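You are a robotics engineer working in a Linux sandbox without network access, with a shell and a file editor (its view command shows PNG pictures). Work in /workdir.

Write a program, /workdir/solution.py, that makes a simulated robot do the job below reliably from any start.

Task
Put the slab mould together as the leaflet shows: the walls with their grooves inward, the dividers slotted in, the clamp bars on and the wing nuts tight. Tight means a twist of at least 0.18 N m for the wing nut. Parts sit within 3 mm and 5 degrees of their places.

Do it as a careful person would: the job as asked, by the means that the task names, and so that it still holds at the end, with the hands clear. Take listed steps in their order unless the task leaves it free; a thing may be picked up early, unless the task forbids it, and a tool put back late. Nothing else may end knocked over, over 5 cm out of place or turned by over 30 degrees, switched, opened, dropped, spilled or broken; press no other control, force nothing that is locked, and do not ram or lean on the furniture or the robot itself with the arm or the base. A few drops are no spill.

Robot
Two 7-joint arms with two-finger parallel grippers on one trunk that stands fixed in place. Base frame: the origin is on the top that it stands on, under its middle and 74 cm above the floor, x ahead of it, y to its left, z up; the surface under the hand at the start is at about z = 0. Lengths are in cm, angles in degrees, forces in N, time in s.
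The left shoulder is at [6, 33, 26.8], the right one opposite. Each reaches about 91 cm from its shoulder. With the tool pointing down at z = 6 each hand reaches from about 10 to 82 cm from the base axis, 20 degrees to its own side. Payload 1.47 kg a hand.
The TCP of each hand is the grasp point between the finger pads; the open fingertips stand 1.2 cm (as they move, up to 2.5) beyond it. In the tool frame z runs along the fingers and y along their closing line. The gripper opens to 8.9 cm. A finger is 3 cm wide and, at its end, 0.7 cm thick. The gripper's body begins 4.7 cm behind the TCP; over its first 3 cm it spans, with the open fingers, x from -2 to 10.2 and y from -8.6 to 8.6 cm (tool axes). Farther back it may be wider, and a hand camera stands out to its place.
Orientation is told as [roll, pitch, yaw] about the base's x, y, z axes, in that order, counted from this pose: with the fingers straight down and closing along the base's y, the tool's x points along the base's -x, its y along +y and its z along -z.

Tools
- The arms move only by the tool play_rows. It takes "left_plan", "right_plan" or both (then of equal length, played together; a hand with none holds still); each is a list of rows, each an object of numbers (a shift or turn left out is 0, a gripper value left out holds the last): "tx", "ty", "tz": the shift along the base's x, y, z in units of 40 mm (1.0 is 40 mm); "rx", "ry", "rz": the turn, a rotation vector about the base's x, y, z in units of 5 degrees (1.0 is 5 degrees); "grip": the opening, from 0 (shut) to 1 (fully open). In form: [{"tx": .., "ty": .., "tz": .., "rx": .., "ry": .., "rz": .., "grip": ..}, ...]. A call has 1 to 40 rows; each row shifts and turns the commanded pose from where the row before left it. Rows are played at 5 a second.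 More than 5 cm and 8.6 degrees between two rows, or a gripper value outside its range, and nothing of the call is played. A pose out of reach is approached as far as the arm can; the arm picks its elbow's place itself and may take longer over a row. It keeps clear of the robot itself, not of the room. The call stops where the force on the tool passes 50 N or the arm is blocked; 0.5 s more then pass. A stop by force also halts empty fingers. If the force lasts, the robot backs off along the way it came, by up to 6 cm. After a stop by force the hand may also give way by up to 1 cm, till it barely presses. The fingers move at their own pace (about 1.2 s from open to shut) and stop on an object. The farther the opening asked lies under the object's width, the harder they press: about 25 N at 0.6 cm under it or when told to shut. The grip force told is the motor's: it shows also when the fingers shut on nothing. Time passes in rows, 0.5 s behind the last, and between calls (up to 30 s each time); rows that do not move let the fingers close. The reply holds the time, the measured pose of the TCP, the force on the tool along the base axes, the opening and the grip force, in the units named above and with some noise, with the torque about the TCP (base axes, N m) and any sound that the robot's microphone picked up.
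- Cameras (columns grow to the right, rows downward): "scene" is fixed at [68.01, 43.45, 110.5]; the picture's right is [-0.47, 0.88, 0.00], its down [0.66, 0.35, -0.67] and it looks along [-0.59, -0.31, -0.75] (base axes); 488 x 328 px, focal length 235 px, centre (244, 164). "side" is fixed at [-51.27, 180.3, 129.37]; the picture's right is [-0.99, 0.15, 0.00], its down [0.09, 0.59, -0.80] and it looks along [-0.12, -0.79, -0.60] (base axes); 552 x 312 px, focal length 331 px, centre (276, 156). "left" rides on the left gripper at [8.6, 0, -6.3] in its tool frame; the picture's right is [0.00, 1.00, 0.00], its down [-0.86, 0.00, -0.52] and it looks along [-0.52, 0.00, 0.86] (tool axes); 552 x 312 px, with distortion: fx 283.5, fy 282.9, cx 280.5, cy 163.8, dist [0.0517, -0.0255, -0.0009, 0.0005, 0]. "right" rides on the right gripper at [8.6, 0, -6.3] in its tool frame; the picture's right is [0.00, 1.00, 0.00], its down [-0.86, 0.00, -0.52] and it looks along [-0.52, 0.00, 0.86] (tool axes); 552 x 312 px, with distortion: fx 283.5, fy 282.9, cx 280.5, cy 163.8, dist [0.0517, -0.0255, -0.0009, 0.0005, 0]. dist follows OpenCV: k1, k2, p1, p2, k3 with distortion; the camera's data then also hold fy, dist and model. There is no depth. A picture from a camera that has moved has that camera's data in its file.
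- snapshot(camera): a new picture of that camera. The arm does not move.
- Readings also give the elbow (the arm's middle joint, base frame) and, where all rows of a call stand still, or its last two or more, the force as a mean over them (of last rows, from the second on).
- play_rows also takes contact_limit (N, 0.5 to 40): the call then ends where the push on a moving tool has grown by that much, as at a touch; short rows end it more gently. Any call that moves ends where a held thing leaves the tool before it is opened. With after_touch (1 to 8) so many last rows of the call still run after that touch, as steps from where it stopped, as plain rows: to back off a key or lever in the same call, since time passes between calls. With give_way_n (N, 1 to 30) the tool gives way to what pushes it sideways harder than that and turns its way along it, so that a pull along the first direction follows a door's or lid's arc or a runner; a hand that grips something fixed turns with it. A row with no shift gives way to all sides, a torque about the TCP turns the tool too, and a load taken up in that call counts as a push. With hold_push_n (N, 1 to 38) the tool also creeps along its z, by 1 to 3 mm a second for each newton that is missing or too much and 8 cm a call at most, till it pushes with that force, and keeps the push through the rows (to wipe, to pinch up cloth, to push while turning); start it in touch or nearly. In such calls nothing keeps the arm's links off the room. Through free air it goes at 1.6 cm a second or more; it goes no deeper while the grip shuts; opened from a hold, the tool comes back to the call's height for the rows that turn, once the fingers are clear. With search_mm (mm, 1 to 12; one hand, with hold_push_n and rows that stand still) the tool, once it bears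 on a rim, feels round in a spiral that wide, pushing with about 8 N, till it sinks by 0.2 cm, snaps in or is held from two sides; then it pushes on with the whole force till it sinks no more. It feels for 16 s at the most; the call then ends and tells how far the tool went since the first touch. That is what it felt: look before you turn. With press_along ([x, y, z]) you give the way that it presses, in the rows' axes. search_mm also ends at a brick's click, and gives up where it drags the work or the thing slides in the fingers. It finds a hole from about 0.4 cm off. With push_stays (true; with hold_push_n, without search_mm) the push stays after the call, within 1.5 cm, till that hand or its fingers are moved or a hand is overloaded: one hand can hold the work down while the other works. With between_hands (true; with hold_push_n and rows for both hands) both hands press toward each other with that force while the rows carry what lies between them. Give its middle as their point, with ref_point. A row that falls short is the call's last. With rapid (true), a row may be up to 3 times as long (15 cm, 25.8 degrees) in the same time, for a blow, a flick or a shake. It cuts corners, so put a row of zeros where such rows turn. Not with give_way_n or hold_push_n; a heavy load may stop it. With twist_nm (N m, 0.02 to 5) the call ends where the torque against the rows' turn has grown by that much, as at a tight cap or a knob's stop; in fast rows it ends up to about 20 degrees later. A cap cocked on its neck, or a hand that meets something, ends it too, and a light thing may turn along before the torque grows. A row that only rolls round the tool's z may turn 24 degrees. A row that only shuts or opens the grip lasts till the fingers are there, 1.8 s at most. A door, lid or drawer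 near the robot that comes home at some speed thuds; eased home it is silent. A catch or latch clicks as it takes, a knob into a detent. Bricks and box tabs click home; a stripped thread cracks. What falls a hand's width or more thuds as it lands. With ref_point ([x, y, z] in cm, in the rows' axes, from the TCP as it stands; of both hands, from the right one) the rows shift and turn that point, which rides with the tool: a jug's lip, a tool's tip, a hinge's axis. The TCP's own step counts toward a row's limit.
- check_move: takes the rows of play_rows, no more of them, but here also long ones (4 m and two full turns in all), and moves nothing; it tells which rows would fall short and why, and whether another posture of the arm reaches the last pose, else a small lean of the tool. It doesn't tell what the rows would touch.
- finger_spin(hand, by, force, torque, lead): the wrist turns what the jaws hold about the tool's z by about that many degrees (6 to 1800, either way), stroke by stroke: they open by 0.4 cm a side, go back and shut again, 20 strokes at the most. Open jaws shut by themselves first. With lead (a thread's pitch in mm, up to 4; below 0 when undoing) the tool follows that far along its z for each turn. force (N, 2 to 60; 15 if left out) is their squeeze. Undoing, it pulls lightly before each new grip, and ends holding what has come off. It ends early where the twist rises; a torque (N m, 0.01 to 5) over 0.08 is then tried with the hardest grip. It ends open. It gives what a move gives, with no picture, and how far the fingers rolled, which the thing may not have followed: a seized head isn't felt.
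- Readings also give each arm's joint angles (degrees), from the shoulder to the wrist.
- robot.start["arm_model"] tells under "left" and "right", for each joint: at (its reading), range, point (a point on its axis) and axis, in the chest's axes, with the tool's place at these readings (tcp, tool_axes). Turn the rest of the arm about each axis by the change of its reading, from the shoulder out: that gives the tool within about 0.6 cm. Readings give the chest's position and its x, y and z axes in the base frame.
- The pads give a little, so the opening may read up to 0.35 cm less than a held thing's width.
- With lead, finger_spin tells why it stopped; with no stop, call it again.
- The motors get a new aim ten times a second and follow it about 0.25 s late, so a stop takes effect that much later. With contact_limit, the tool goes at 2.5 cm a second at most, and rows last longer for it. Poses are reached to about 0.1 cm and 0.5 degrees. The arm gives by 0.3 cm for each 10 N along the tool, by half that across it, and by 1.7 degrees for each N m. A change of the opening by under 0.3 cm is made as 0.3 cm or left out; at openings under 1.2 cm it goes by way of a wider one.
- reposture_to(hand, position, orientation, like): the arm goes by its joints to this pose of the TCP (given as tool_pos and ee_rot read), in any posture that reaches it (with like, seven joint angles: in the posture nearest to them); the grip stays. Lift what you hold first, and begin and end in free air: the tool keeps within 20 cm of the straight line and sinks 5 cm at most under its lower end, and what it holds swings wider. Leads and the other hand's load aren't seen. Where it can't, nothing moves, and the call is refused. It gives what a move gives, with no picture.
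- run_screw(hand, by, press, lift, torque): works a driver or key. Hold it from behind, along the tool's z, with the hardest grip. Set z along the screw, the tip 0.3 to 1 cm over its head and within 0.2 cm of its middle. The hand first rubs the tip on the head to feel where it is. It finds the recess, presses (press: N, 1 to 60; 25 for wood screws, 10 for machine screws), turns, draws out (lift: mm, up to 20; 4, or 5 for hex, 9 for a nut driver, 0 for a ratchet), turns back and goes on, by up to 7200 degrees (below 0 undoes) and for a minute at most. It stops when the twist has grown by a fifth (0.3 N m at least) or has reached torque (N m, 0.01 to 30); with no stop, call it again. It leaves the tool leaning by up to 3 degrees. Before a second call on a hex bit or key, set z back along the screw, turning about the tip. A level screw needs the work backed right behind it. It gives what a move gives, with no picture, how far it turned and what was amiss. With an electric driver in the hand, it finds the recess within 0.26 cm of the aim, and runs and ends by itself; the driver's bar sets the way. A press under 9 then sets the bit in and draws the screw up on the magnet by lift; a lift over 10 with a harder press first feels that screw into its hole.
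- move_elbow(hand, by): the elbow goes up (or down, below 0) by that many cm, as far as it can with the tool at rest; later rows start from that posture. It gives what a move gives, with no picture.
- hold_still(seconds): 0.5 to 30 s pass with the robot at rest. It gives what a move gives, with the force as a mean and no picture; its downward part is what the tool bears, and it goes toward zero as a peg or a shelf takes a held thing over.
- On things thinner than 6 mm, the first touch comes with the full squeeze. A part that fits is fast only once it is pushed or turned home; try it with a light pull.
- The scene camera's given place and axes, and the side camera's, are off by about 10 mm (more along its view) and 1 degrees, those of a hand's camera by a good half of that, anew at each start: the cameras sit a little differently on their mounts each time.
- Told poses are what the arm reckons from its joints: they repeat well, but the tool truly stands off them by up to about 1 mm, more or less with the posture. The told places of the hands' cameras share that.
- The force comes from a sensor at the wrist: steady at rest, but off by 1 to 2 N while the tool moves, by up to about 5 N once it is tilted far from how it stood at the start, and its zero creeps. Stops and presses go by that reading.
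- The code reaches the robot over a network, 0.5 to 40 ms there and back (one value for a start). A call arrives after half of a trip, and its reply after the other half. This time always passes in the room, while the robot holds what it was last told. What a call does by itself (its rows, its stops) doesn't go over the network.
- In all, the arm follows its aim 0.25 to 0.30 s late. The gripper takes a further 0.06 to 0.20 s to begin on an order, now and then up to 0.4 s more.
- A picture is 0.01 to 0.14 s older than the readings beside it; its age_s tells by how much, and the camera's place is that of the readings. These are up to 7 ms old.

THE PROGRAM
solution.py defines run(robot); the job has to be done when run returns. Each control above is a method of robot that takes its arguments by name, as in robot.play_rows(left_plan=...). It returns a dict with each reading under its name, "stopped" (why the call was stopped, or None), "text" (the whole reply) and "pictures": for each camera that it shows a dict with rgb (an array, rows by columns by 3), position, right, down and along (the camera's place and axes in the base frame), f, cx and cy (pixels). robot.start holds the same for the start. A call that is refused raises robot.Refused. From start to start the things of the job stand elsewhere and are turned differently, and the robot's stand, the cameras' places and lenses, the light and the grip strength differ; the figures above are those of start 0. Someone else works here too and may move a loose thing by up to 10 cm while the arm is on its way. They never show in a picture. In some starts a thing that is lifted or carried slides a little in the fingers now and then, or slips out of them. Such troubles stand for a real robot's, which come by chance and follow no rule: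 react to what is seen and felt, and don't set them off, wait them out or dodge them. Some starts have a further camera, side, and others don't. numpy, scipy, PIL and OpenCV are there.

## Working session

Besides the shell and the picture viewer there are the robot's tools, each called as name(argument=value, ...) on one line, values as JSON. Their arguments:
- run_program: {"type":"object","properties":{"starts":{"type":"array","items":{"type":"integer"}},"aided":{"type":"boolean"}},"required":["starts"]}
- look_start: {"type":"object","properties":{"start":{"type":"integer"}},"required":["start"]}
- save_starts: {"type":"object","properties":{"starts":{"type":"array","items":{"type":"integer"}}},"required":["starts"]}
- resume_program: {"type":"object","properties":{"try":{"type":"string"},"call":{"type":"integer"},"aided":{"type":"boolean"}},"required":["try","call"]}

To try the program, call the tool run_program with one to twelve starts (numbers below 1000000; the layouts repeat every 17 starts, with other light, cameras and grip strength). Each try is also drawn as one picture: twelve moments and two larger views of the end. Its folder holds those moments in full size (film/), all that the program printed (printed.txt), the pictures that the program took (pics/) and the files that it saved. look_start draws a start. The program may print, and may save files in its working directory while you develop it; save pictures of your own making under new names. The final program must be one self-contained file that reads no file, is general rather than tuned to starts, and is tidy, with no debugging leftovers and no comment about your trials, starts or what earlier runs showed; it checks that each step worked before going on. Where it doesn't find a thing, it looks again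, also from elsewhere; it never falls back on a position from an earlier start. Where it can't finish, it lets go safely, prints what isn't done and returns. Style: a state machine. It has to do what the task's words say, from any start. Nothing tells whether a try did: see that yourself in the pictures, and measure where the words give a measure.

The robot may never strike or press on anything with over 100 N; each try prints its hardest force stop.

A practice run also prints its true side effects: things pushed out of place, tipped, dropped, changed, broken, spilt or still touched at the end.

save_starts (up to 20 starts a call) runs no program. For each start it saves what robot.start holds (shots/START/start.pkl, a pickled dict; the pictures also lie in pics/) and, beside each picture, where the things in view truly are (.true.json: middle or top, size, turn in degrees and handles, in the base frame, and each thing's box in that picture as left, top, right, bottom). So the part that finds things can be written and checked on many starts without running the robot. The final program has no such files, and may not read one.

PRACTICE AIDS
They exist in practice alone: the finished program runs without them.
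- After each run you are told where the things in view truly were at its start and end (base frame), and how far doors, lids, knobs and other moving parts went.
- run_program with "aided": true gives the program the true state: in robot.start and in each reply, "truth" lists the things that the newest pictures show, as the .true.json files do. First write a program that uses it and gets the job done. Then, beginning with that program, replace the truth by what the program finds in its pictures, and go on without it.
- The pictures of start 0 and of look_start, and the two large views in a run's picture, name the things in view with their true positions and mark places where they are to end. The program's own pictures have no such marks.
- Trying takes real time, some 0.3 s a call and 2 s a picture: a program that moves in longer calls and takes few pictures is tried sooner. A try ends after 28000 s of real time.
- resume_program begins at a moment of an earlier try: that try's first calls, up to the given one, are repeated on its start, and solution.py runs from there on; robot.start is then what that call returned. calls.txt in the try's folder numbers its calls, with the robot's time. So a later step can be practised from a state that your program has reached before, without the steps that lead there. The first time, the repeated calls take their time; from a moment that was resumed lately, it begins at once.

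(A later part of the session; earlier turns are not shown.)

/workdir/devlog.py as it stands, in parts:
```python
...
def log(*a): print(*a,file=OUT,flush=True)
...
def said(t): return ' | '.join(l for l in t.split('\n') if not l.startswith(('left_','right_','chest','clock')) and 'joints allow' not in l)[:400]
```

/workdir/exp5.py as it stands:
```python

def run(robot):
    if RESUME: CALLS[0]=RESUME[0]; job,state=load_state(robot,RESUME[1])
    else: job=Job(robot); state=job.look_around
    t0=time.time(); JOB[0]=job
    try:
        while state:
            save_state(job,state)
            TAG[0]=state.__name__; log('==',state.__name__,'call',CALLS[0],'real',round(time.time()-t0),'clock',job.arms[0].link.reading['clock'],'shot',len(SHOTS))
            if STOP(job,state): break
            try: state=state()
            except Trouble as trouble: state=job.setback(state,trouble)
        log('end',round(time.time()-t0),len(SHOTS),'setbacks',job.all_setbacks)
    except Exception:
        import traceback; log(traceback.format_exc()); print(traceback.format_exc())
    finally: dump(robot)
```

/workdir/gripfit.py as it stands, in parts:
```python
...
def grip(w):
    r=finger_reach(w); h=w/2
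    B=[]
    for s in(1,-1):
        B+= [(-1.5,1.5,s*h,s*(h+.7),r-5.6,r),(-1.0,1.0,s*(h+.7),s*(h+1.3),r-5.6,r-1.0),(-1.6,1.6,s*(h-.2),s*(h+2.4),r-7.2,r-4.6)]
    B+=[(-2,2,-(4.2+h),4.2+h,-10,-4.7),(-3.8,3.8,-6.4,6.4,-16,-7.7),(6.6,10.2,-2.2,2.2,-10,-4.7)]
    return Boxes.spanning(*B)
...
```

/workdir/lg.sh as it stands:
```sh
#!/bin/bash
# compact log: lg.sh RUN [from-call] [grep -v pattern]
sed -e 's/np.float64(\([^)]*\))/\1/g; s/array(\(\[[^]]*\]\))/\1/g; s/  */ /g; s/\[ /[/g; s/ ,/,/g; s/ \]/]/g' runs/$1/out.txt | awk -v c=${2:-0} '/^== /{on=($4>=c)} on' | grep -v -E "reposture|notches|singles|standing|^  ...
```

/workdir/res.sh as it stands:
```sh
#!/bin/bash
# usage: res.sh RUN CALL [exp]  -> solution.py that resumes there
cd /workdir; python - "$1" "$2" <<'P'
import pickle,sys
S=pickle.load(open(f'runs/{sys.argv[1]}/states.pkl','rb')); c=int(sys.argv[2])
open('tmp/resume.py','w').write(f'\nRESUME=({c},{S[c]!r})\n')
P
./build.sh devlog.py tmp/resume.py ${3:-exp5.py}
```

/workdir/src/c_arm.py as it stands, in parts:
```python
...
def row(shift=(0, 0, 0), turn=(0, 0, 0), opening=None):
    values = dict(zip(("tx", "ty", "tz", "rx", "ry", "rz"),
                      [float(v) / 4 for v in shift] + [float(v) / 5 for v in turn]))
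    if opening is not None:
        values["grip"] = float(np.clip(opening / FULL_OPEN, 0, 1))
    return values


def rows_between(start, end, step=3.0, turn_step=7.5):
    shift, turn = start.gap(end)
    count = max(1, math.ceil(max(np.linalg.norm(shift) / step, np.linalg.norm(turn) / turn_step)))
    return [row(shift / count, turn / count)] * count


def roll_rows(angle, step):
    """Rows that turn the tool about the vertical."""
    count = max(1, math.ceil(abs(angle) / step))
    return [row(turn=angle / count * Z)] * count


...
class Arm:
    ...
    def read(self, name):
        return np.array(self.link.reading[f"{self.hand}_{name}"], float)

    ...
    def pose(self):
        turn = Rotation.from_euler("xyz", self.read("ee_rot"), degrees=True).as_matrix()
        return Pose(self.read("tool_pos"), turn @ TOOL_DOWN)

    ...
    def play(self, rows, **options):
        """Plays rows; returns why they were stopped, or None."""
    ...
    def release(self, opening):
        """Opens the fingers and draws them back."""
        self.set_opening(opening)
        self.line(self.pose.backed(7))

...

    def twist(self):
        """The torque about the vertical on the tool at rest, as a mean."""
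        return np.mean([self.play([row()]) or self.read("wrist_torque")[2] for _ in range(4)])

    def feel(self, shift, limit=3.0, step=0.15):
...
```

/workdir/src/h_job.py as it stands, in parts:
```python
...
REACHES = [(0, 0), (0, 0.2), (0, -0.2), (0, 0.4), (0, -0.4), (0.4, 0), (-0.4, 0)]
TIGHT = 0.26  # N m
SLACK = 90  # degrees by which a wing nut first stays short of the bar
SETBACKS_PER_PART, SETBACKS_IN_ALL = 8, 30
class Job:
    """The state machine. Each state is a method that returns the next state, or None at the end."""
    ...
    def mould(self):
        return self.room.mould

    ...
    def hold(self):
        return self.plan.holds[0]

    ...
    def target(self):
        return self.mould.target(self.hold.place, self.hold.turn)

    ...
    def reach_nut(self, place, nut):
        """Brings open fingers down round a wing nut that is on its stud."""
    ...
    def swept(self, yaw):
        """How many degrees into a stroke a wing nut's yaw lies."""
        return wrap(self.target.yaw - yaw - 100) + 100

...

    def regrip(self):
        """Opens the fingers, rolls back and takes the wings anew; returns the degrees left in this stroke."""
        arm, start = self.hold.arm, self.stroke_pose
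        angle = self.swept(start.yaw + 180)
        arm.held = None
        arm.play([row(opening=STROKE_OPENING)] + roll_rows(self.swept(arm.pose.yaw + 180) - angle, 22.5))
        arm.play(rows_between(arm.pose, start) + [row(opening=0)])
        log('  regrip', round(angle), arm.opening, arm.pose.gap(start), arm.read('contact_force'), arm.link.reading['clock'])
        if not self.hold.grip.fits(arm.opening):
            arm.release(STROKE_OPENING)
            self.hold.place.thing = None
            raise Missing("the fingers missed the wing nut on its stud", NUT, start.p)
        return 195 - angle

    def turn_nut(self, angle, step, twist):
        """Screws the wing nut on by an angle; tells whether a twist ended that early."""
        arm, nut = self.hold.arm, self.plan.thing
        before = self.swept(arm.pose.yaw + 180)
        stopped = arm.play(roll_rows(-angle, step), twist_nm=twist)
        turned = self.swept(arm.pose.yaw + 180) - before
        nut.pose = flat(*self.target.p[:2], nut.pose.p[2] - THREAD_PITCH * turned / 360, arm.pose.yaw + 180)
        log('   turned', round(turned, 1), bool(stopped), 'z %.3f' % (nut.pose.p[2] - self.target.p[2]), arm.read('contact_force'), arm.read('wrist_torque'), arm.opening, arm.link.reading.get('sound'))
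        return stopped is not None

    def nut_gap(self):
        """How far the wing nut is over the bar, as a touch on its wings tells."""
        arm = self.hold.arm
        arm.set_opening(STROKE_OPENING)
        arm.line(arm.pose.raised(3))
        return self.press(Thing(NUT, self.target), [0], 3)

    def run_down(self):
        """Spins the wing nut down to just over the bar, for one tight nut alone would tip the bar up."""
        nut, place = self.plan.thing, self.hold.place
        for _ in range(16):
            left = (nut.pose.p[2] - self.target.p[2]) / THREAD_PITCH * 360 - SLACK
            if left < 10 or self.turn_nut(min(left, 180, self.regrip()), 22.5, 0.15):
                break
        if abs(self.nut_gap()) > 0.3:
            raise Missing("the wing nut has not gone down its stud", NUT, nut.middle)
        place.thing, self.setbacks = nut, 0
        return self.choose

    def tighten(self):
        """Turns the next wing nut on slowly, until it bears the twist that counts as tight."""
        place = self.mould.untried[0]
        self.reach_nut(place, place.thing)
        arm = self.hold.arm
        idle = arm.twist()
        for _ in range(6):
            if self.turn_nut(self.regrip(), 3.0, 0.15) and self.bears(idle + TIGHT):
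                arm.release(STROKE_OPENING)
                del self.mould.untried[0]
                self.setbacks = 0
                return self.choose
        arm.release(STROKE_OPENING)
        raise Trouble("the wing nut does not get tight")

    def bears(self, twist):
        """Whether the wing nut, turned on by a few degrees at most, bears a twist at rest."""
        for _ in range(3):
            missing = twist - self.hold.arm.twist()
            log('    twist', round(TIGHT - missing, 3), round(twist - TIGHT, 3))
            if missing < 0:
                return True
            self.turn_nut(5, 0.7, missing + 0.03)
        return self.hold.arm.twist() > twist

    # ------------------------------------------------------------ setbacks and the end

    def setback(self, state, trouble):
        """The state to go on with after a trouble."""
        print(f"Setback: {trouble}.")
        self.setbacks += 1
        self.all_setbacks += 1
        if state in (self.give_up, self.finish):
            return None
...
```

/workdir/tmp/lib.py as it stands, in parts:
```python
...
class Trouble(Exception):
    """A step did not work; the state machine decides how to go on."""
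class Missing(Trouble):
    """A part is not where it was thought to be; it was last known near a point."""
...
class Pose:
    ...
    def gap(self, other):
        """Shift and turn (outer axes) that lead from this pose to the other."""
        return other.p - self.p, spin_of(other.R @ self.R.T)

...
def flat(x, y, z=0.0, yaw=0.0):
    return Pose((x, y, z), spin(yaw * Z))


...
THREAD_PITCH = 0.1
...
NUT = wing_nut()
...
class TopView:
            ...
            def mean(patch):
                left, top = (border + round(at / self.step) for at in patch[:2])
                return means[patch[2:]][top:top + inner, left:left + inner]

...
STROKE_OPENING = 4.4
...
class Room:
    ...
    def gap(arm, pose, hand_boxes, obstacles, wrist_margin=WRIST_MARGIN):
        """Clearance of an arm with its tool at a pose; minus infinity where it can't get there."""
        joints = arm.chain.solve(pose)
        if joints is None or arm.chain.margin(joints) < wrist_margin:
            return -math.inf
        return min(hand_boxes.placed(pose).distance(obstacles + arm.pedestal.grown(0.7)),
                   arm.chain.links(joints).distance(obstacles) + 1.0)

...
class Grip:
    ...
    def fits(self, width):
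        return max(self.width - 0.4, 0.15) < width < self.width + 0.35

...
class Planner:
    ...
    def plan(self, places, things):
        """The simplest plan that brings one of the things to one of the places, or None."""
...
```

```bash
cd /workdir; W=215 ./lg.sh 020_start2 0 "mould q" 2>/dev/null | head -0; sed -e 's/  */ /g; s/\[ /[/g; s/ \]/]/g' runs/020_start2/out.txt | grep -v -E "singles|reposture|mould q" | cut -c1-230 | head -190
```

```text
NUT 0
 idle angle 61.3 T [-0.02 -0.02 0.02] F [0.1 0.1 -0.1] w 4.51 0.1 
 truth [('slab moul', [29.4, -2.1, 4.7], -85.0), ('clamp bar', [30.2, -11.0, 7.6], -175.0), ('clamp bar', [28.7, 6.8, 7.6], -175.0), ('wing nut', [17.6, 5.9, 9.3], -86.0), ('wing nut', [39.5, 7.8, 9.3], 94.0)]
 regrip 62 0.35 (array([-0.013, -0.052, 0.032]), array([0.087, 0.206, -0.18])) [0.7 1.7 -0.2] 2400.9
 turned 60.2 False z 0.008 [2.7 0.9 -0.1] [-0.05 -0.01 0.03] 0.35 None
 regrip 122 0.35 (array([-0.083, 0.078, -0.035]), array([-0.057, -0.277, 0.2])) [2.2 -1.8 0.5] 2405.6
late 61.783277129488454
 start angle 60.0 T [-0.11 -0.01 0.02] F [2.2 -1.6 0.4] w 0.35 25.9 
 closed angle 80.5 T [-0.08 -0.03 0.05] F [2.7 -2.2 0.4] w 0.35 25.4 
 truth [('slab moul', [29.4, -2.1, 4.7], -85.0), ('clamp bar', [30.2, -11.0, 7.6], -175.0), ('clamp bar', [28.7, 6.8, 7.6], -175.0), ('wing nut', [17.6, 5.9, 9.2], -167.0), ('wing nut', [39.5, 7.8, 9.3], 94.0)]
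 closed angle 83.5 T [-0.1 -0.02 0.04] F [3. -2.1 0.8] w 0.35 25.7 
 closed angle 86.7 T [-0.07 0.01 0.06] F [3. -2.2 0.8] w 0.35 25.6 
 closed angle 89.6 T [-0.11 -0.02 0.06] F [2.7 -1.9 0.7] w 0.35 25.9 
 closed angle 92.5 T [-0.07 -0.04 0.07] F [2.4 -2.2 0.7] w 0.35 26.0 
 closed angle 95.6 T [-0.07 -0.07 0.11] F [1.9 -2.2 1.] w 0.35 25.8 
 closed angle 98.4 T [-0.09 -0.04 0.13] F [1.8 -2.4 1.5] w 0.35 25.5 
 truth [('slab moul', [29.4, -2.1, 4.7], -85.0), ('clamp bar', [30.2, -11.0, 7.6], -175.0), ('clamp bar', [28.7, 6.8, 7.6], -175.0), ('wing nut', [17.6, 5.9, 9.2], 175.0), ('wing nut', [39.5, 7.8, 9.3], 94.0)]
 closed angle 101.6 T [-0.08 0.09 0.17] F [2.3 -2.1 0.9] w 0.35 25.6 
 closed angle 104.5 T [-0.14 -0.1 0.18] F [2.2 -2.2 1.2] w 0.35 25.1 
 closed angle 107.6 T [-0.05 0.2 0.2] F [2.6 -2.3 1.4] w 0.35 25.5 
 closed angle 110.3 T [-0.16 -0.27 0.15] F [2.7 -1.9 0.3] w 0.35 25.9 
 closed angle 113.2 T [-0.12 -0.18 0.28] F [2.3 -2.5 1.2] w 0.35 25.4 
 closed angle 116.2 T [-0.03 0.2 0.28] F [3.1 -2.4 1.] w 0.4 26.3 
 truth [('slab moul', [29.4, -2.1, 4.7], -85.0), ('clamp bar', [30.2, -11.0, 7.6], -175.0), ('clamp bar', [28.7, 6.8, 7.6], -175.0), ('wing nut', [17.6, 5.9, 9.2], 158.0), ('wing nut', [39.5, 7.8, 9.3], 94.0)]
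 closed angle 119.1 T [-0.16 -0.28 0.28] F [3.6 -2.3 0.5] w 0.4 25.6 
 closed angle 121.9 T [-0.05 0.09 0.39] F [2.8 -2.3 1.2] w 0.4 25.7 
 closed angle 125.0 T [-0.21 -0.25 0.32] F [3.4 -2.2 0.6] w 0.4 25.5 
 closed angle 127.9 T [-0.14 -0.03 0.5] F [1. -3. 1.9] w 0.4 25.8 
 closed angle 130.7 T [-0.17 -0.12 0.43] F [1.7 -2.7 1.2] w 0.4 26.0 
 closed angle 133.5 T [-0.14 -0.04 0.67] F [1.2 -3.4 1.8] w 0.45 26.0 
 truth [('slab moul', [29.4, -2.1, 4.7], -85.0), ('clamp bar', [30.2, -11.0, 7.6], -175.0), ('clamp bar', [28.7, 6.8, 7.6], -175.0), ('wing nut', [17.6, 5.9, 9.2], 141.0), ('wing nut', [39.5, 7.8, 9.3], 94.0)]
taken
 open angle 134.5 T [-0.05 0.02 0.01] F [0.4 0.3 -0.5] w 4.4 0.1 
 truth [('slab moul', [29.4, -2.1, 4.7], -85.0), ('clamp bar', [30.2, -11.0, 7.6], -175.0), ('clamp bar', [28.7, 6.8, 7.6], -175.0), ('wing nut', [17.6, 5.9, 9.2], 141.0), ('wing nut', [39.5, 7.8, 9.3], 94.0)]
 shut angle 133.8 T [-0.16 -0.01 0.41] F [-0.3 -3.5 0.7] w 0.4 26.2 
 back angle 133.3 T [-0.31 -0.21 0.08] F [-0.9 -3. 0.8] w 0.35 25.8 
 back angle 132.1 T [0. 0.15 -0.31] F [0.3 -3.1 -0.3] w 0.35 25.6 
 back angle 130.8 T [-0.17 -0.05 -0.31] F [-1. -3.7 0.] w 0.4 25.7 
 back angle 129.3 T [-0.05 0.06 -0.31] F [-1. -3.7 -0.1] w 0.4 25.7 
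 back angle 127.8 T [0.01 0.24 -0.31] F [-0.2 -4.4 0.1] w 0.4 25.5 
 back angle 126.3 T [0.01 0.25 -0.28] F [-0.2 -3.8 -0.2] w 0.4 25.9 
 back angle 124.8 T [-0.16 0.06 -0.22] F [-0.7 -3.5 -0.2] w 0.4 25.6 
 truth [('slab moul', [29.4, -2.1, 4.7], -85.0), ('clamp bar', [30.2, -11.0, 7.6], -175.0), ('clamp bar', [28.7, 6.9, 7.6], -175.0), ('wing nut', [17.6, 5.9, 9.2], 148.0), ('wing nut', [39.5, 7.8, 9.3], 94.0)]
NUT 3
 idle angle 92.4 T [-0.01 0.02 0.02] F [0.5 0.3 -1.] w 4.4 0.0 
 truth [('slab moul', [29.4, -2.1, 4.7], -85.0), ('clamp bar', [30.2, -11.0, 7.6], -175.0), ('clamp bar', [28.7, 6.9, 7.6], -175.0), ('wing nut', [19.2, -12.0, 9.3], -87.0), ('wing nut', [17.6, 5.9, 9.2], 148.0), ('wing nut', [41.
 regrip 92 0.35 (array([0.102, -0.01 , 0.078]), array([0.03 , 0.138, 0.093])) [-1.7 0.4 -1.3] 2519.0
 turned 59.7 False z 0.008 [0.5 -0.5 -1.3] [-0.05 0.01 0.06] 0.35 None
 regrip 152 0.35 (array([-0.008, 0.02 , -0.018]), array([0.267, -0.136, 0.])) [2.4 -0.7 -1.] 2523.8
late 92.14307710483286
 wrench angle 92.9 T [-0.1 0.05 0.01] F [0.9 0.3 -1.2] w 1.31 0.4 
 truth [('slab moul', [29.4, -2.1, 4.7], -85.0), ('clamp bar', [30.2, -11.0, 7.6], -175.0), ('clamp bar', [28.7, 6.9, 7.6], -175.0), ('wing nut', [17.6, 5.9, 9.2], 148.0), ('wing nut', [39.5, 7.8, 9.3], 94.0), ('wing nut', [41.1, 
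 wrench angle 95.9 T [-0.07 0.02 0.04] F [2.3 -1.1 -1.] w 1.36 1.4 
 wrench angle 99.0 T [-0.12 0. 0.07] F [2.3 -1.4 -1.4] w 1.41 2.5 
 wrench angle 102.2 T [-0.04 0.02 0.] F [0.5 0.5 -0.9] w 1.28 0.0 
 wrench angle 104.9 T [-0.04 0.02 0.01] F [0.5 0.6 -1.1] w 1.28 0.0 
 wrench angle 108.2 T [-0.03 0.02 0.] F [0.5 0.4 -1.3] w 1.28 0.1 
 wrench angle 110.9 T [-0.06 0.01 0.04] F [1.8 -1. -1.] w 1.28 0.8 
 truth [('slab moul', [29.4, -2.1, 4.7], -85.0), ('clamp bar', [30.2, -11.0, 7.6], -175.0), ('clamp bar', [28.7, 6.9, 7.6], -175.0), ('wing nut', [17.6, 5.9, 9.2], 148.0), ('wing nut', [41.1, -10.1, 9.2], -152.0)]
 wrench angle 114.0 T [-0.11 0. 0.09] F [2.6 -2.5 -1.9] w 1.36 2.0 
 wrench angle 117.2 T [-0.05 0.03 0.01] F [0.6 0.5 -1.] w 1.31 0.0 
 wrench angle 120.0 T [-0.05 0.03 0.01] F [0.6 0.6 -1.1] w 1.31 0.1 
 wrench angle 123.0 T [-0.06 0.04 0.02] F [0.6 0.7 -1.2] w 1.31 0.0 
 wrench angle 126.2 T [-0.05 0.02 0.01] F [0.5 0.6 -1.1] w 1.31 0.1 
 wrench angle 128.9 T [-0.07 0.05 0.02] F [1.1 -0.5 -1.1] w 1.31 0.6 
 truth [('slab moul', [29.4, -2.1, 4.7], -85.0), ('clamp bar', [30.2, -11.0, 7.6], -175.0), ('clamp bar', [28.7, 6.9, 7.6], -175.0), ('wing nut', [17.6, 5.9, 9.2], 148.0), ('wing nut', [41.1, -10.1, 9.2], -169.0)]
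 wrench angle 132.2 T [-0.04 0.1 0.01] F [1. 0.5 -1.] w 1.28 0.0 
 wrench angle 134.9 T [-0.05 0.07 0.03] F [0.8 -0.3 -0.7] w 1.28 0.7 
 wrench angle 138.1 T [-0.1 -0.01 0.06] F [1. -1.6 -1.3] w 1.31 1.4 
 wrench angle 141.2 T [-0.1 0.03 0.06] F [0.6 -2.2 -1.8] w 1.36 1.6 
 wrench angle 143.2 T [-0.13 0.04 0.5] F [-1. -1.7 -1.] w 1.41 16.9 
 wrench angle 145.9 T [-0.05 0.07 0.51] F [0.2 0.1 -0.7] w 1.52 15.8 
 truth [('slab moul', [29.4, -2.1, 4.7], -85.0), ('clamp bar', [30.2, -11.0, 7.6], -175.0), ('clamp bar', [28.7, 6.9, 7.6], -175.0), ('wing nut', [17.6, 5.9, 9.2], 148.0), ('wing nut', [41.1, -10.1, 9.2], 178.0)]
 truth [('slab moul', [29.4, -2.1, 4.7], -85.0), ('clamp bar', [30.2, -11.0, 7.6], -175.0), ('clamp bar', [28.7, 6.9, 7.6], -175.0), ('wing nut', [17.6, 5.9, 9.2], 148.0), ('wing nut', [41.1, -10.1, 9.2], 178.0)]
NUT 1
 idle angle 92.1 T [-0.1 0.01 0.01] F [0.3 0.5 -0.3] w 4.4 0.0 
 truth [('slab moul', [29.4, -2.1, 4.7], -85.0), ('clamp bar', [30.2, -11.0, 7.6], -175.0), ('clamp bar', [28.7, 6.9, 7.6], -175.0), ('wing nut', [39.5, 7.8, 9.3], 94.0), ('wing nut', [41.1, -10.1, 9.2], 178.0)]
 regrip 92 0.35 (array([0.037, -0.02 , 0.041]), array([-0.087, -0.206, -0.018])) [-0.7 0.3 -0.3] 2618.2
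 turned 60.0 False z 0.008 [1.8 0.2 0.8] [-0.14 0.05 0.12] 0.35 None
 regrip 152 0.35 (array([-0.023, 0.07 , 0.044]), array([0.444, -0.305, -0.101])) [1.6 -2.1 0.] 2622.9
late 91.47897718253586
fingers rolled: 90.0 | strokes: 2
 spun angle 149.9 T [-0.08 0.02 0.01] F [0.4 0.4 -0.2] w 1.28 0.0 
 truth [('slab moul', [29.4, -2.1, 4.7], -85.0), ('clamp bar', [30.2, -11.0, 7.6], -175.0), ('clamp bar', [28.7, 6.9, 7.6], -175.0), ('wing nut', [17.6, 5.9, 9.2], 148.0), ('wing nut', [39.5, 7.8, 9.2], -55.0), ('wing nut', [41.1,
NUT 2
 idle angle 32.6 T [-0.07 0.02 0.01] F [0.4 0.4 -0.3] w 4.4 0.1 
 truth [('slab moul', [29.4, -2.1, 4.7], -85.0), ('clamp bar', [30.2, -11.0, 7.6], -175.0), ('clamp bar', [28.7, 6.9, 7.6], -175.0), ('wing nut', [19.2, -12.0, 9.3], -87.0), ('wing nut', [41.1, -10.1, 9.2], 178.0)]
 regrip 33 0.35 (array([-0.043, 0.06 , -0.028]), array([-0.209, 0.191, -0.002])) [2.8 0.8 0.] 2653.2
 turned 59.8 False z 0.008 [1.7 2.4 -0.2] [-0.18 0.2 0.08] 0.35 None
 regrip 92 0.35 (array([-0.013, 0.06 , 0.075]), array([-0.133, 0.39 , 0.])) [3.5 -0.2 -0.2] 2658.1
 fast angle 128.8 T [-0.11 0.09 0.68] F [2.2 -3.2 0.5] w 0.48 26.1 
 fast angle 128.8 T [-0.16 -0.06 0.65] F [1.6 -3.1 0.6] w 0.45 25.7 
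 truth [('slab moul', [29.3, -2.1, 4.7], -85.0), ('clamp bar', [30.1, -11.0, 7.6], -175.0), ('clamp bar', [28.7, 6.9, 7.6], -175.0), ('wing nut', [19.1, -12.0, 9.2], 146.0), ('wing nut', [41.1, -10.1, 9.2], 178.0)]
 open angle 128.6 T [-0.05 0.01 0.] F [0.4 0.2 -0.2] w 4.4 0.0 
 truth [('slab moul', [29.3, -2.1, 4.7], -85.0), ('clamp bar', [30.1, -11.0, 7.6], -175.0), ('clamp bar', [28.7, 6.9, 7.6], -175.0), ('wing nut', [19.1, -12.0, 9.2], 146.0), ('wing nut', [41.1, -10.1, 9.2], 178.0)]
 shut angle 128.2 T [0.02 0.15 0.23] F [0.7 0.1 -0.1] w 0.4 25.3 
 back angle 128.3 T [-0.09 -0.06 0.12] F [0.7 0.5 -0.1] w 0.35 25.9 
 back angle 127.5 T [-0.17 -0.11 -0.16] F [-0.1 0.4 -0.3] w 0.35 25.3 
 back angle 126.4 T [-0.07 0. -0.44] F [-0.1 0.6 0.] w 0.4 25.7 
 back angle 125.1 T [0.09 0.21 -0.38] F [0.3 0.2 0.1] w 0.4 25.8 
 back angle 123.2 T [-0.18 -0.19 -0.43] F [-0.3 0.8 -0.2] w 0.4 25.9 
 back angle 121.8 T [0. 0.13 -0.4] F [0.2 0.4 0.3] w 0.4 25.9 
 back angle 120.3 T [0.02 0.17 -0.3] F [0.1 0.3 0.4] w 0.4 26.3 
 truth [('slab moul', [29.3, -2.1, 4.7], -85.0), ('clamp bar', [30.1, -11.0, 7.6], -175.0), ('clamp bar', [28.7, 6.9, 7.6], -175.0), ('wing nut', [19.1, -12.0, 9.2], 152.0), ('wing nut', [17.6, 5.9, 9.2], 148.0), ('wing nut', [41.
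```

```bash
cd /workdir
python - <<'P'
s=open('src/h_job.py').read()
a=s.index('    def regrip(self):'); b=s.index('    def nut_gap(self):')
s=s[:a]+'''    def regrip(self):
        """Opens the fingers, rolls back and takes the wings anew."""
        arm, start = self.hold.arm, self.stroke_pose
        arm.held = None
        back = self.swept(arm.pose.yaw + 180) - self.swept(start.yaw + 180)
        arm.play([row(opening=STROKE_OPENING)] + roll_rows(back, 22.5))
        arm.play(rows_between(arm.pose, start) + [row(opening=0)])
        log('  regrip', round(self.swept(start.yaw + 180)), arm.opening, arm.pose.gap(start), arm.read('contact_force'), arm.link.reading['clock'])
        if not self.hold.grip.fits(arm.opening):
            arm.release(STROKE_OPENING)
            self.hold.place.thing = None
            raise Missing("the fingers missed the wing nut on its stud", NUT, start.p)

    def turn_nut(self, angle, step, **limit):
        """Screws the wing nut on by an angle, or to the end of the stroke; tells whether it was stopped early."""
        arm, nut = self.hold.arm, self.plan.thing
        if arm.held or arm.opening > 1 or self.swept(arm.pose.yaw + 180) > STROKE_END - 15:
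            self.regrip()
        before = self.swept(arm.pose.yaw + 180)
        stopped = arm.play(roll_rows(-min(angle, STROKE_END - before), step), **limit)
        turned = self.swept(arm.pose.yaw + 180) - before
        nut.pose = flat(*self.target.p[:2], nut.pose.p[2] - THREAD_PITCH * turned / 360, arm.pose.yaw + 180)
        log('   turned', round(turned, 1), bool(stopped), 'deg %.0f' % ((self.target.p[2] - nut.pose.p[2]) * 3600), arm.read('contact_force'), arm.read('wrist_torque'), arm.opening, said(arm.link.reading['text']))
        return stopped is not None

'''+s[b:]
s=s.replace("self.turn_nut(min(left, 180, self.regrip()), 22.5, 0.15)","self.turn_nut(left, 22.5, twist_nm=0.2)")
a=s.index('    def tighten(self):'); b=s.index('    # ------------------------------------------------------------ setbacks and the end')
s=s[:a]+'''    def tighten(self):
        """Turns the next wing nut till it meets the bar, then step by step till it bears the twist of a tight one."""
        place = self.mould.untried[0]
        self.reach_nut(place, place.thing)
        arm = self.hold.arm
        idle = arm.twist(2)
        for _ in range(6):
            if self.turn_nut(180, 5, twist_nm=0.15):
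                break
        for _ in range(40):
            self.turn_nut(4, 2)
            twist = arm.read("wrist_torque")[2] - idle
            twist = arm.twist(6) - idle if twist > TIGHT - 0.12 else twist
            log('    twist', round(twist, 3), round(idle, 3))
            if twist > TIGHT:
                arm.release(STROKE_OPENING)
                del self.mould.untried[0]
                self.setbacks = 0
                return self.choose
        arm.release(STROKE_OPENING)
        raise Trouble("the wing nut does not get tight")

'''+s[b:]
s=s.replace("TIGHT = 0.26  # N m\n","TIGHT = 0.36  # N m, with a margin for the noise of the reading and for settling\nSTROKE_END = 195\n")
open('src/h_job.py','w').write(s)
s=open('src/c_arm.py').read()
s=s.replace('''    def twist(self):
        """The torque about the vertical on the tool at rest, as a mean."""
        return np.mean([self.play([row()]) or self.read("wrist_torque")[2] for _ in range(4)])
''','''    def twist(self, count):
        """The torque about the vertical on the tool at rest, as the mean of some readings."""
        readings = []
        for _ in range(count):
            self.play([row()])
            readings.append(self.read("wrist_torque")[2])
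        return np.mean(readings)
''')
open('src/c_arm.py','w').write(s)
P
cat > exp8.py <<'P'

_fin=Job.finish
def finish(self):
    try:
        if not self.mould.untried:
            for k in (3,1):
                place=self.mould.steps[-1][k]; self.reach_nut(place,place.thing); arm=self.hold.arm
                idle=arm.twist(2); self.regrip()
                for i in range(6): arm.play(roll_rows(1.5,1.5)); log('  BACK',round(arm.twist(3)-idle,3))
                place.thing.pose=flat(*place.thing.pose.p,arm.pose.yaw+180)
                arm.release(STROKE_OPENING)
            self.reach_nut(place,place.thing)
            for i in range(16):
                self.turn_nut(6,2); log('  OVER',round(arm.twist(3)-idle,3))
                if arm.opening>0.95: break
            arm.release(STROKE_OPENING)
    except Trouble: pass
    return _fin(self)
Job.finish=finish
P
cat exp5.py exp8.py > tmp/e.py; ./res.sh 019_start2 1183 tmp/e.py
```

```text
(no output)
```

resume_program(try="019_start2", call=1183)

```text
start 2: the program ran to its end; ended at 3095 s after 591 calls; force stops 0; side effects: none; picture: runs/021_start2/film.png
truly, at the start (base frame, cm): slab mould base middle [29.5, -2.3, 4.7], turned -85.0 degrees; long wall middle [35.9, 20.0, 3.3], turned -180.0 degrees; short wall middle [35.9, 30.0, 3.3], turned -180.0 degrees; one-slot divider middle [34.3, -24.2, 3.0], turned -177.0 degrees; clamp bar middle [31.7, -32.9, 1.4], turned -177.0 degrees; long wall middle [35.9, 15.0, 3.3], turned -180.0 degrees; short wall middle [35.9, 25.0, 3.3], turned -180.0 degrees; one-slot divider middle [34.5, -27.9, 3.0], turned -177.0 degrees; clamp bar middle [31.9, -38.1, 1.4], turned -177.0 degrees; two-slot divider middle [34.2, -20.5,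 3.0], turned -177.0 degrees; wing nut middle [43.5, 36.3, 0.6], turned 83.0 degrees; leaflet middle [58.8, -5.3, 13.3], turned -89.0 degrees; parts holder middle [32.9, 22.5, 1.0], turned -90.0 degrees; parts holder middle [31.6, -29.6, 1.0], turned -87.0 degrees; soap blackberry middle [42.4, -46.0, 1.4], turned -90.0 degrees; green cake slice middle [33.1, -48.6, 3.1], turned 90.0 degrees
truly, at the end (base frame, cm): slab mould base middle [29.3, -2.1, 4.7], turned -85.0 degrees; long wall middle [20.6, -2.9, 4.5], turned -85.0 degrees; short wall middle [30.2, -11.1, 4.5], turned 5.0 degrees; one-slot divider middle [29.6, -4.9, 4.8], turned 5.0 degrees; clamp bar middle [30.1, -11.0, 7.6], turned -175.0 degrees; long wall middle [38.2, -1.3, 4.5], turned 95.0 degrees; short wall middle [28.6, 6.9, 4.5], turned -175.0 degrees; one-slot divider middle [29.1, 0.8, 4.8], turned 5.0 degrees; clamp bar middle [28.7, 6.9, 7.6], turned -175.0 degrees; two-slot divider middle [29.4, -2.1, 4.8], turned -85.0 degrees; wing nut middle [41.1, -10.1, 9.2], turned -165.0 degrees; green cake slice middle [23.4, -58.4, 3.1], turned -90.0 degrees; pink cake slice middle [23.4, -48.6, 3.1], turned 90.0 degrees; cake stand middle [29.4, -77.0, 2.6], turned -90.0 degrees; pink cake slice middle [33.1, -58.4, 3.1], turned -90.0 degrees; green cake slice middle [33.1, -48.6, 3.1], turned 90.0 degrees
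The mould is put together.
```

```bash
cd /workdir; W=200 ./lg.sh 021_start2 0 "mould q" | tail -120
```

```text
 turned 4.0 False deg 31 [1.3 -2.8 -0.2] [-0.04 0.22 0.23] 0.35 
 twist 0.225 0.005
 turned 3.7 False deg 35 [0.7 -3.1 -0.3] [0. 0.2 0.2] 0.35 
 twist 0.195 0.005
 turned 4.3 False deg 39 [0.4 -2.7 -0.3] [-0.21 -0.13 0.25] 0.35 
 twist 0.132 0.005
 turned 3.6 False deg 43 [0.2 -3. -0.3] [-0.09 0.02 0.28] 0.35 
 twist 0.147 0.005
 turned 3.6 False deg 47 [0.9 -3.1 -0.4] [-0.08 0.06 0.24] 0.4 
 twist 0.235 0.005
 turned 4.2 False deg 51 [0.7 -3. -0.3] [-0.08 0.07 0.24] 0.4 
 twist 0.235 0.005
 turned 3.9 False deg 55 [0. -3. -0.2] [-0.11 -0.05 0.32] 0.4 
 twist 0.148 0.005
 turned 3.6 False deg 58 [0.5 -2.8 -0.2] [-0.29 -0.07 0.31] 0.4 
 twist 0.165 0.005
 turned 3.6 False deg 62 [0.4 -2.9 0.] [-0.33 -0.18 0.31] 0.4 
 twist 0.165 0.005
 turned 3.7 False deg 66 [0.6 -3.1 0.] [-0.19 -0.01 0.35] 0.4 
 twist 0.177 0.005
 turned 3.5 False deg 69 [1.5 -0.6 -0.1] [0.15 0.09 0.37] 0.4 
 twist 0.168 0.005
 turned 3.6 False deg 73 [0.4 0.7 -0.2] [-0.28 -0.1 0.39] 0.4 
 twist 0.203 0.005
 turned 3.6 False deg 76 [1.2 1. 0.] [0.16 0.05 0.41] 0.4 
 twist 0.205 0.005
 turned 3.5 False deg 80 [1.3 0.9 -0.2] [0.14 0.04 0.44] 0.4 
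 twist 0.243 0.005
 turned 3.5 False deg 83 [0.4 -0.5 -0.2] [-0.27 -0.05 0.4] 0.4 
 twist 0.233 0.005
 turned 3.7 False deg 87 [0.8 1.2 -0.3] [0.12 -0.04 0.5] 0.4 
 twist 0.268 0.005
 turned 3.6 False deg 91 [1.3 0.4 -0.2] [0.21 0. 0.51] 0.4 
 twist 0.293 0.005
 turned 3.3 False deg 94 [0.8 -0.2 0.2] [0.16 -0.05 0.5] 0.4 
 twist 0.322 0.005
 turned 3.5 False deg 97 [0.8 -0.3 -0.1] [-0.32 0. 0.52] 0.4 
 twist 0.343 0.005
 turned 3.4 False deg 101 [1. -1.6 -0.3] [-0.02 -0.04 0.63] 0.45 
 twist 0.388 0.005
== choose call 1474 real 655 clock 2702.0 shot 3
== tighten call 1474 real 655 clock 2702.0 shot 3
 regrip 32 0.35 ([-0.056, -0.003, -0.031], [0.109, -0.195, -0.009]) [0. 0.5 -0.2] 2714.3
 turned 85.2 True deg -5 [-0.5 -0.2 0.5] [-0.1 -0.09 0.03] 0.35 stopped in row 18 (right hand): the torque grew by the amount asked; the commanded pose is now the measured one
 turned 3.4 False deg -1 [0. -0.8 0.8] [-0.09 -0.08 0.2] 0.35 
 twist 0.195 0.005
 turned 4.1 False deg 3 [0. 0.1 0.] [-0.1 -0.01 0.23] 0.35 
 twist 0.225 0.005
 turned 3.8 False deg 7 [0.3 0. 0.2] [-0.1 -0.04 0.27] 0.35 
 twist 0.12 0.005
 turned 3.7 False deg 10 [0.5 0. 0.5] [-0.13 0.09 0.34] 0.4 
 twist 0.195 0.005
 turned 3.2 False deg 14 [1. -0.1 0.1] [-0.06 0.12 0.34] 0.4 
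 twist 0.248 0.005
 turned 3.7 False deg 17 [0.3 0.3 0.1] [-0.08 0.04 0.4] 0.4 
 twist 0.275 0.005
 turned 3.4 False deg 21 [0.6 -0.6 0.8] [-0.11 -0.04 0.53] 0.4 
 twist 0.243 0.005
 turned 3.4 False deg 24 [0.2 0.8 0.1] [-0.17 -0.17 0.51] 0.4 
 twist 0.347 0.005
 turned 3.5 False deg 28 [-0.1 -0.6 0.5] [-0.18 -0.1 0.65] 0.4 
 twist 0.335 0.005
 turned 3.2 False deg 31 [0.7 -0.6 0.5] [-0.07 0.04 0.69] 0.45 
 twist 0.552 0.005
== choose call 1544 real 835 clock 2769.9 shot 4
== tighten call 1544 real 835 clock 2769.9 shot 4
 regrip 10 0.35 ([0.01, 0.077, -0.016], [-0.082, 0.057, -0.09]) [-1.3 -1. 0.] 2787.9
 turned 0.3 True deg 37 [-0.1 0. 0.1] [-0.04 0.09 0.13] 0.35 stopped in row 2 (right hand): the torque grew by the amount asked; the commanded pose is now the measured one
 turned 2.8 False deg 39 [1.1 0.2 -0.2] [-0.03 0.11 0.72] 0.51 
 twist 0.623 0.01
== choose call 1565 real 870 clock 2797.3 shot 5
== tighten call 1565 real 870 clock 2797.3 shot 5
 regrip 26 0.35 ([0.019, 0.118, -0.012], [0.017, -0.099, -0.205]) [2.2 -1.7 -1.2] 2841.7
 turned 0.3 True deg 21 [1.6 -0.5 -1.] [-0.02 0.03 0.11] 0.35 stopped in row 2 (left hand): the torque grew by the amount asked; the commanded pose is now the measured one
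 turned 2.9 False deg 24 [0.3 -0.5 -0.9] [-0.04 0.03 0.75] 0.48 
 twist 0.64 0.015
== choose call 1595 real 915 clock 2851.1 shot 6
== tighten call 1595 real 915 clock 2851.1 shot 6
 regrip 108 0.35 ([-0.01, -0.018, -0.037], [0.286, 0.344, -0.022]) [1.7 0.8 0.3] 2890.7
 turned 0.7 True deg 101 [0.2 0.7 0.1] [0.14 -0.09 -0.22] 0.35 stopped in row 2 (right hand): the torque grew by the amount asked; the commanded pose is now the measured one
 turned 2.3 False deg 104 [0.3 -1.2 1.4] [-0.19 0. 0.65] 0.45 
 twist 0.415 0.01
== choose call 1623 real 957 clock 2900.1 shot 7
== tighten call 1623 real 957 clock 2900.1 shot 7
 regrip 156 0.35 ([0.055, 0.058, 0.076], [0.034, -0.137, -0.148]) [-0.9 -2. -0.1] 2916.2
 turned 0.7 True deg 31 [-0.6 0.5 -0.1] [-0.21 -0.16 -0.21] 0.35 stopped in row 2 (right hand): the torque grew by the amount asked; the commanded pose is now the measured one
 turned 2.3 False deg 34 [0. -0.1 0.8] [-0.1 0.03 0.71] 0.45 
 twist 0.545 0.01
== choose call 1644 real 986 clock 2925.5 shot 8
== finish call 1644 real 986 clock 2925.5 shot 8
 regrip 29 0.35 ([0.037, 0.104, -0.012], [0.222, -0.176, -0.337]) [0.9 -1.3 -0.8] 2962.4
 BACK -0.147
 BACK -0.353
 BACK -0.49
 BACK -0.463
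 BACK -0.443
 BACK -0.433
 regrip 111 0.35 ([-0.037, -0.06, -0.013], [0.164, -0.152, 0.066]) [1.5 1.8 0.1] 3021.8
 BACK -0.287
 BACK -0.307
 BACK -0.317
 BACK -0.347
 BACK -0.327
 BACK -0.31
 regrip 103 0.35 ([-0.06, -0.047, 0.005], [0.04, 0.297, 0.238]) [0.2 0.9 0.] 3052.4
 turned 4.7 False deg 108 [1.4 1.3 -0.2] [-0.1 -0.07 0.63] 0.45 
 OVER 0.473
 turned 5.6 False deg 114 [3.4 1.5 -0.3] [0.01 -0.17 0.67] 0.48 
 OVER 0.593
 turned 5.7 False deg 120 [3. 0.9 -0.1] [0.03 -0.13 0.72] 0.56 
 OVER 0.657
 turned 5.6 False deg 125 [3.1 -0.2 0.5] [-0.07 -0.12 0.78] 0.61 
 OVER 0.733
 turned 5.6 False deg 131 [4.9 1.5 0.1] [-0.25 0. 0.82] 0.67 
 OVER 0.763
 turned 5.7 False deg 137 [2.8 0.2 0.6] [-0.15 -0.05 0.93] 0.88 
 OVER 0.867
 turned 5.9 False deg 143 [3.7 -0.2 -0.1] [-0.02 -0.12 1.01] 1.2 
 OVER 0.92
end 1228 11 setbacks 9
```

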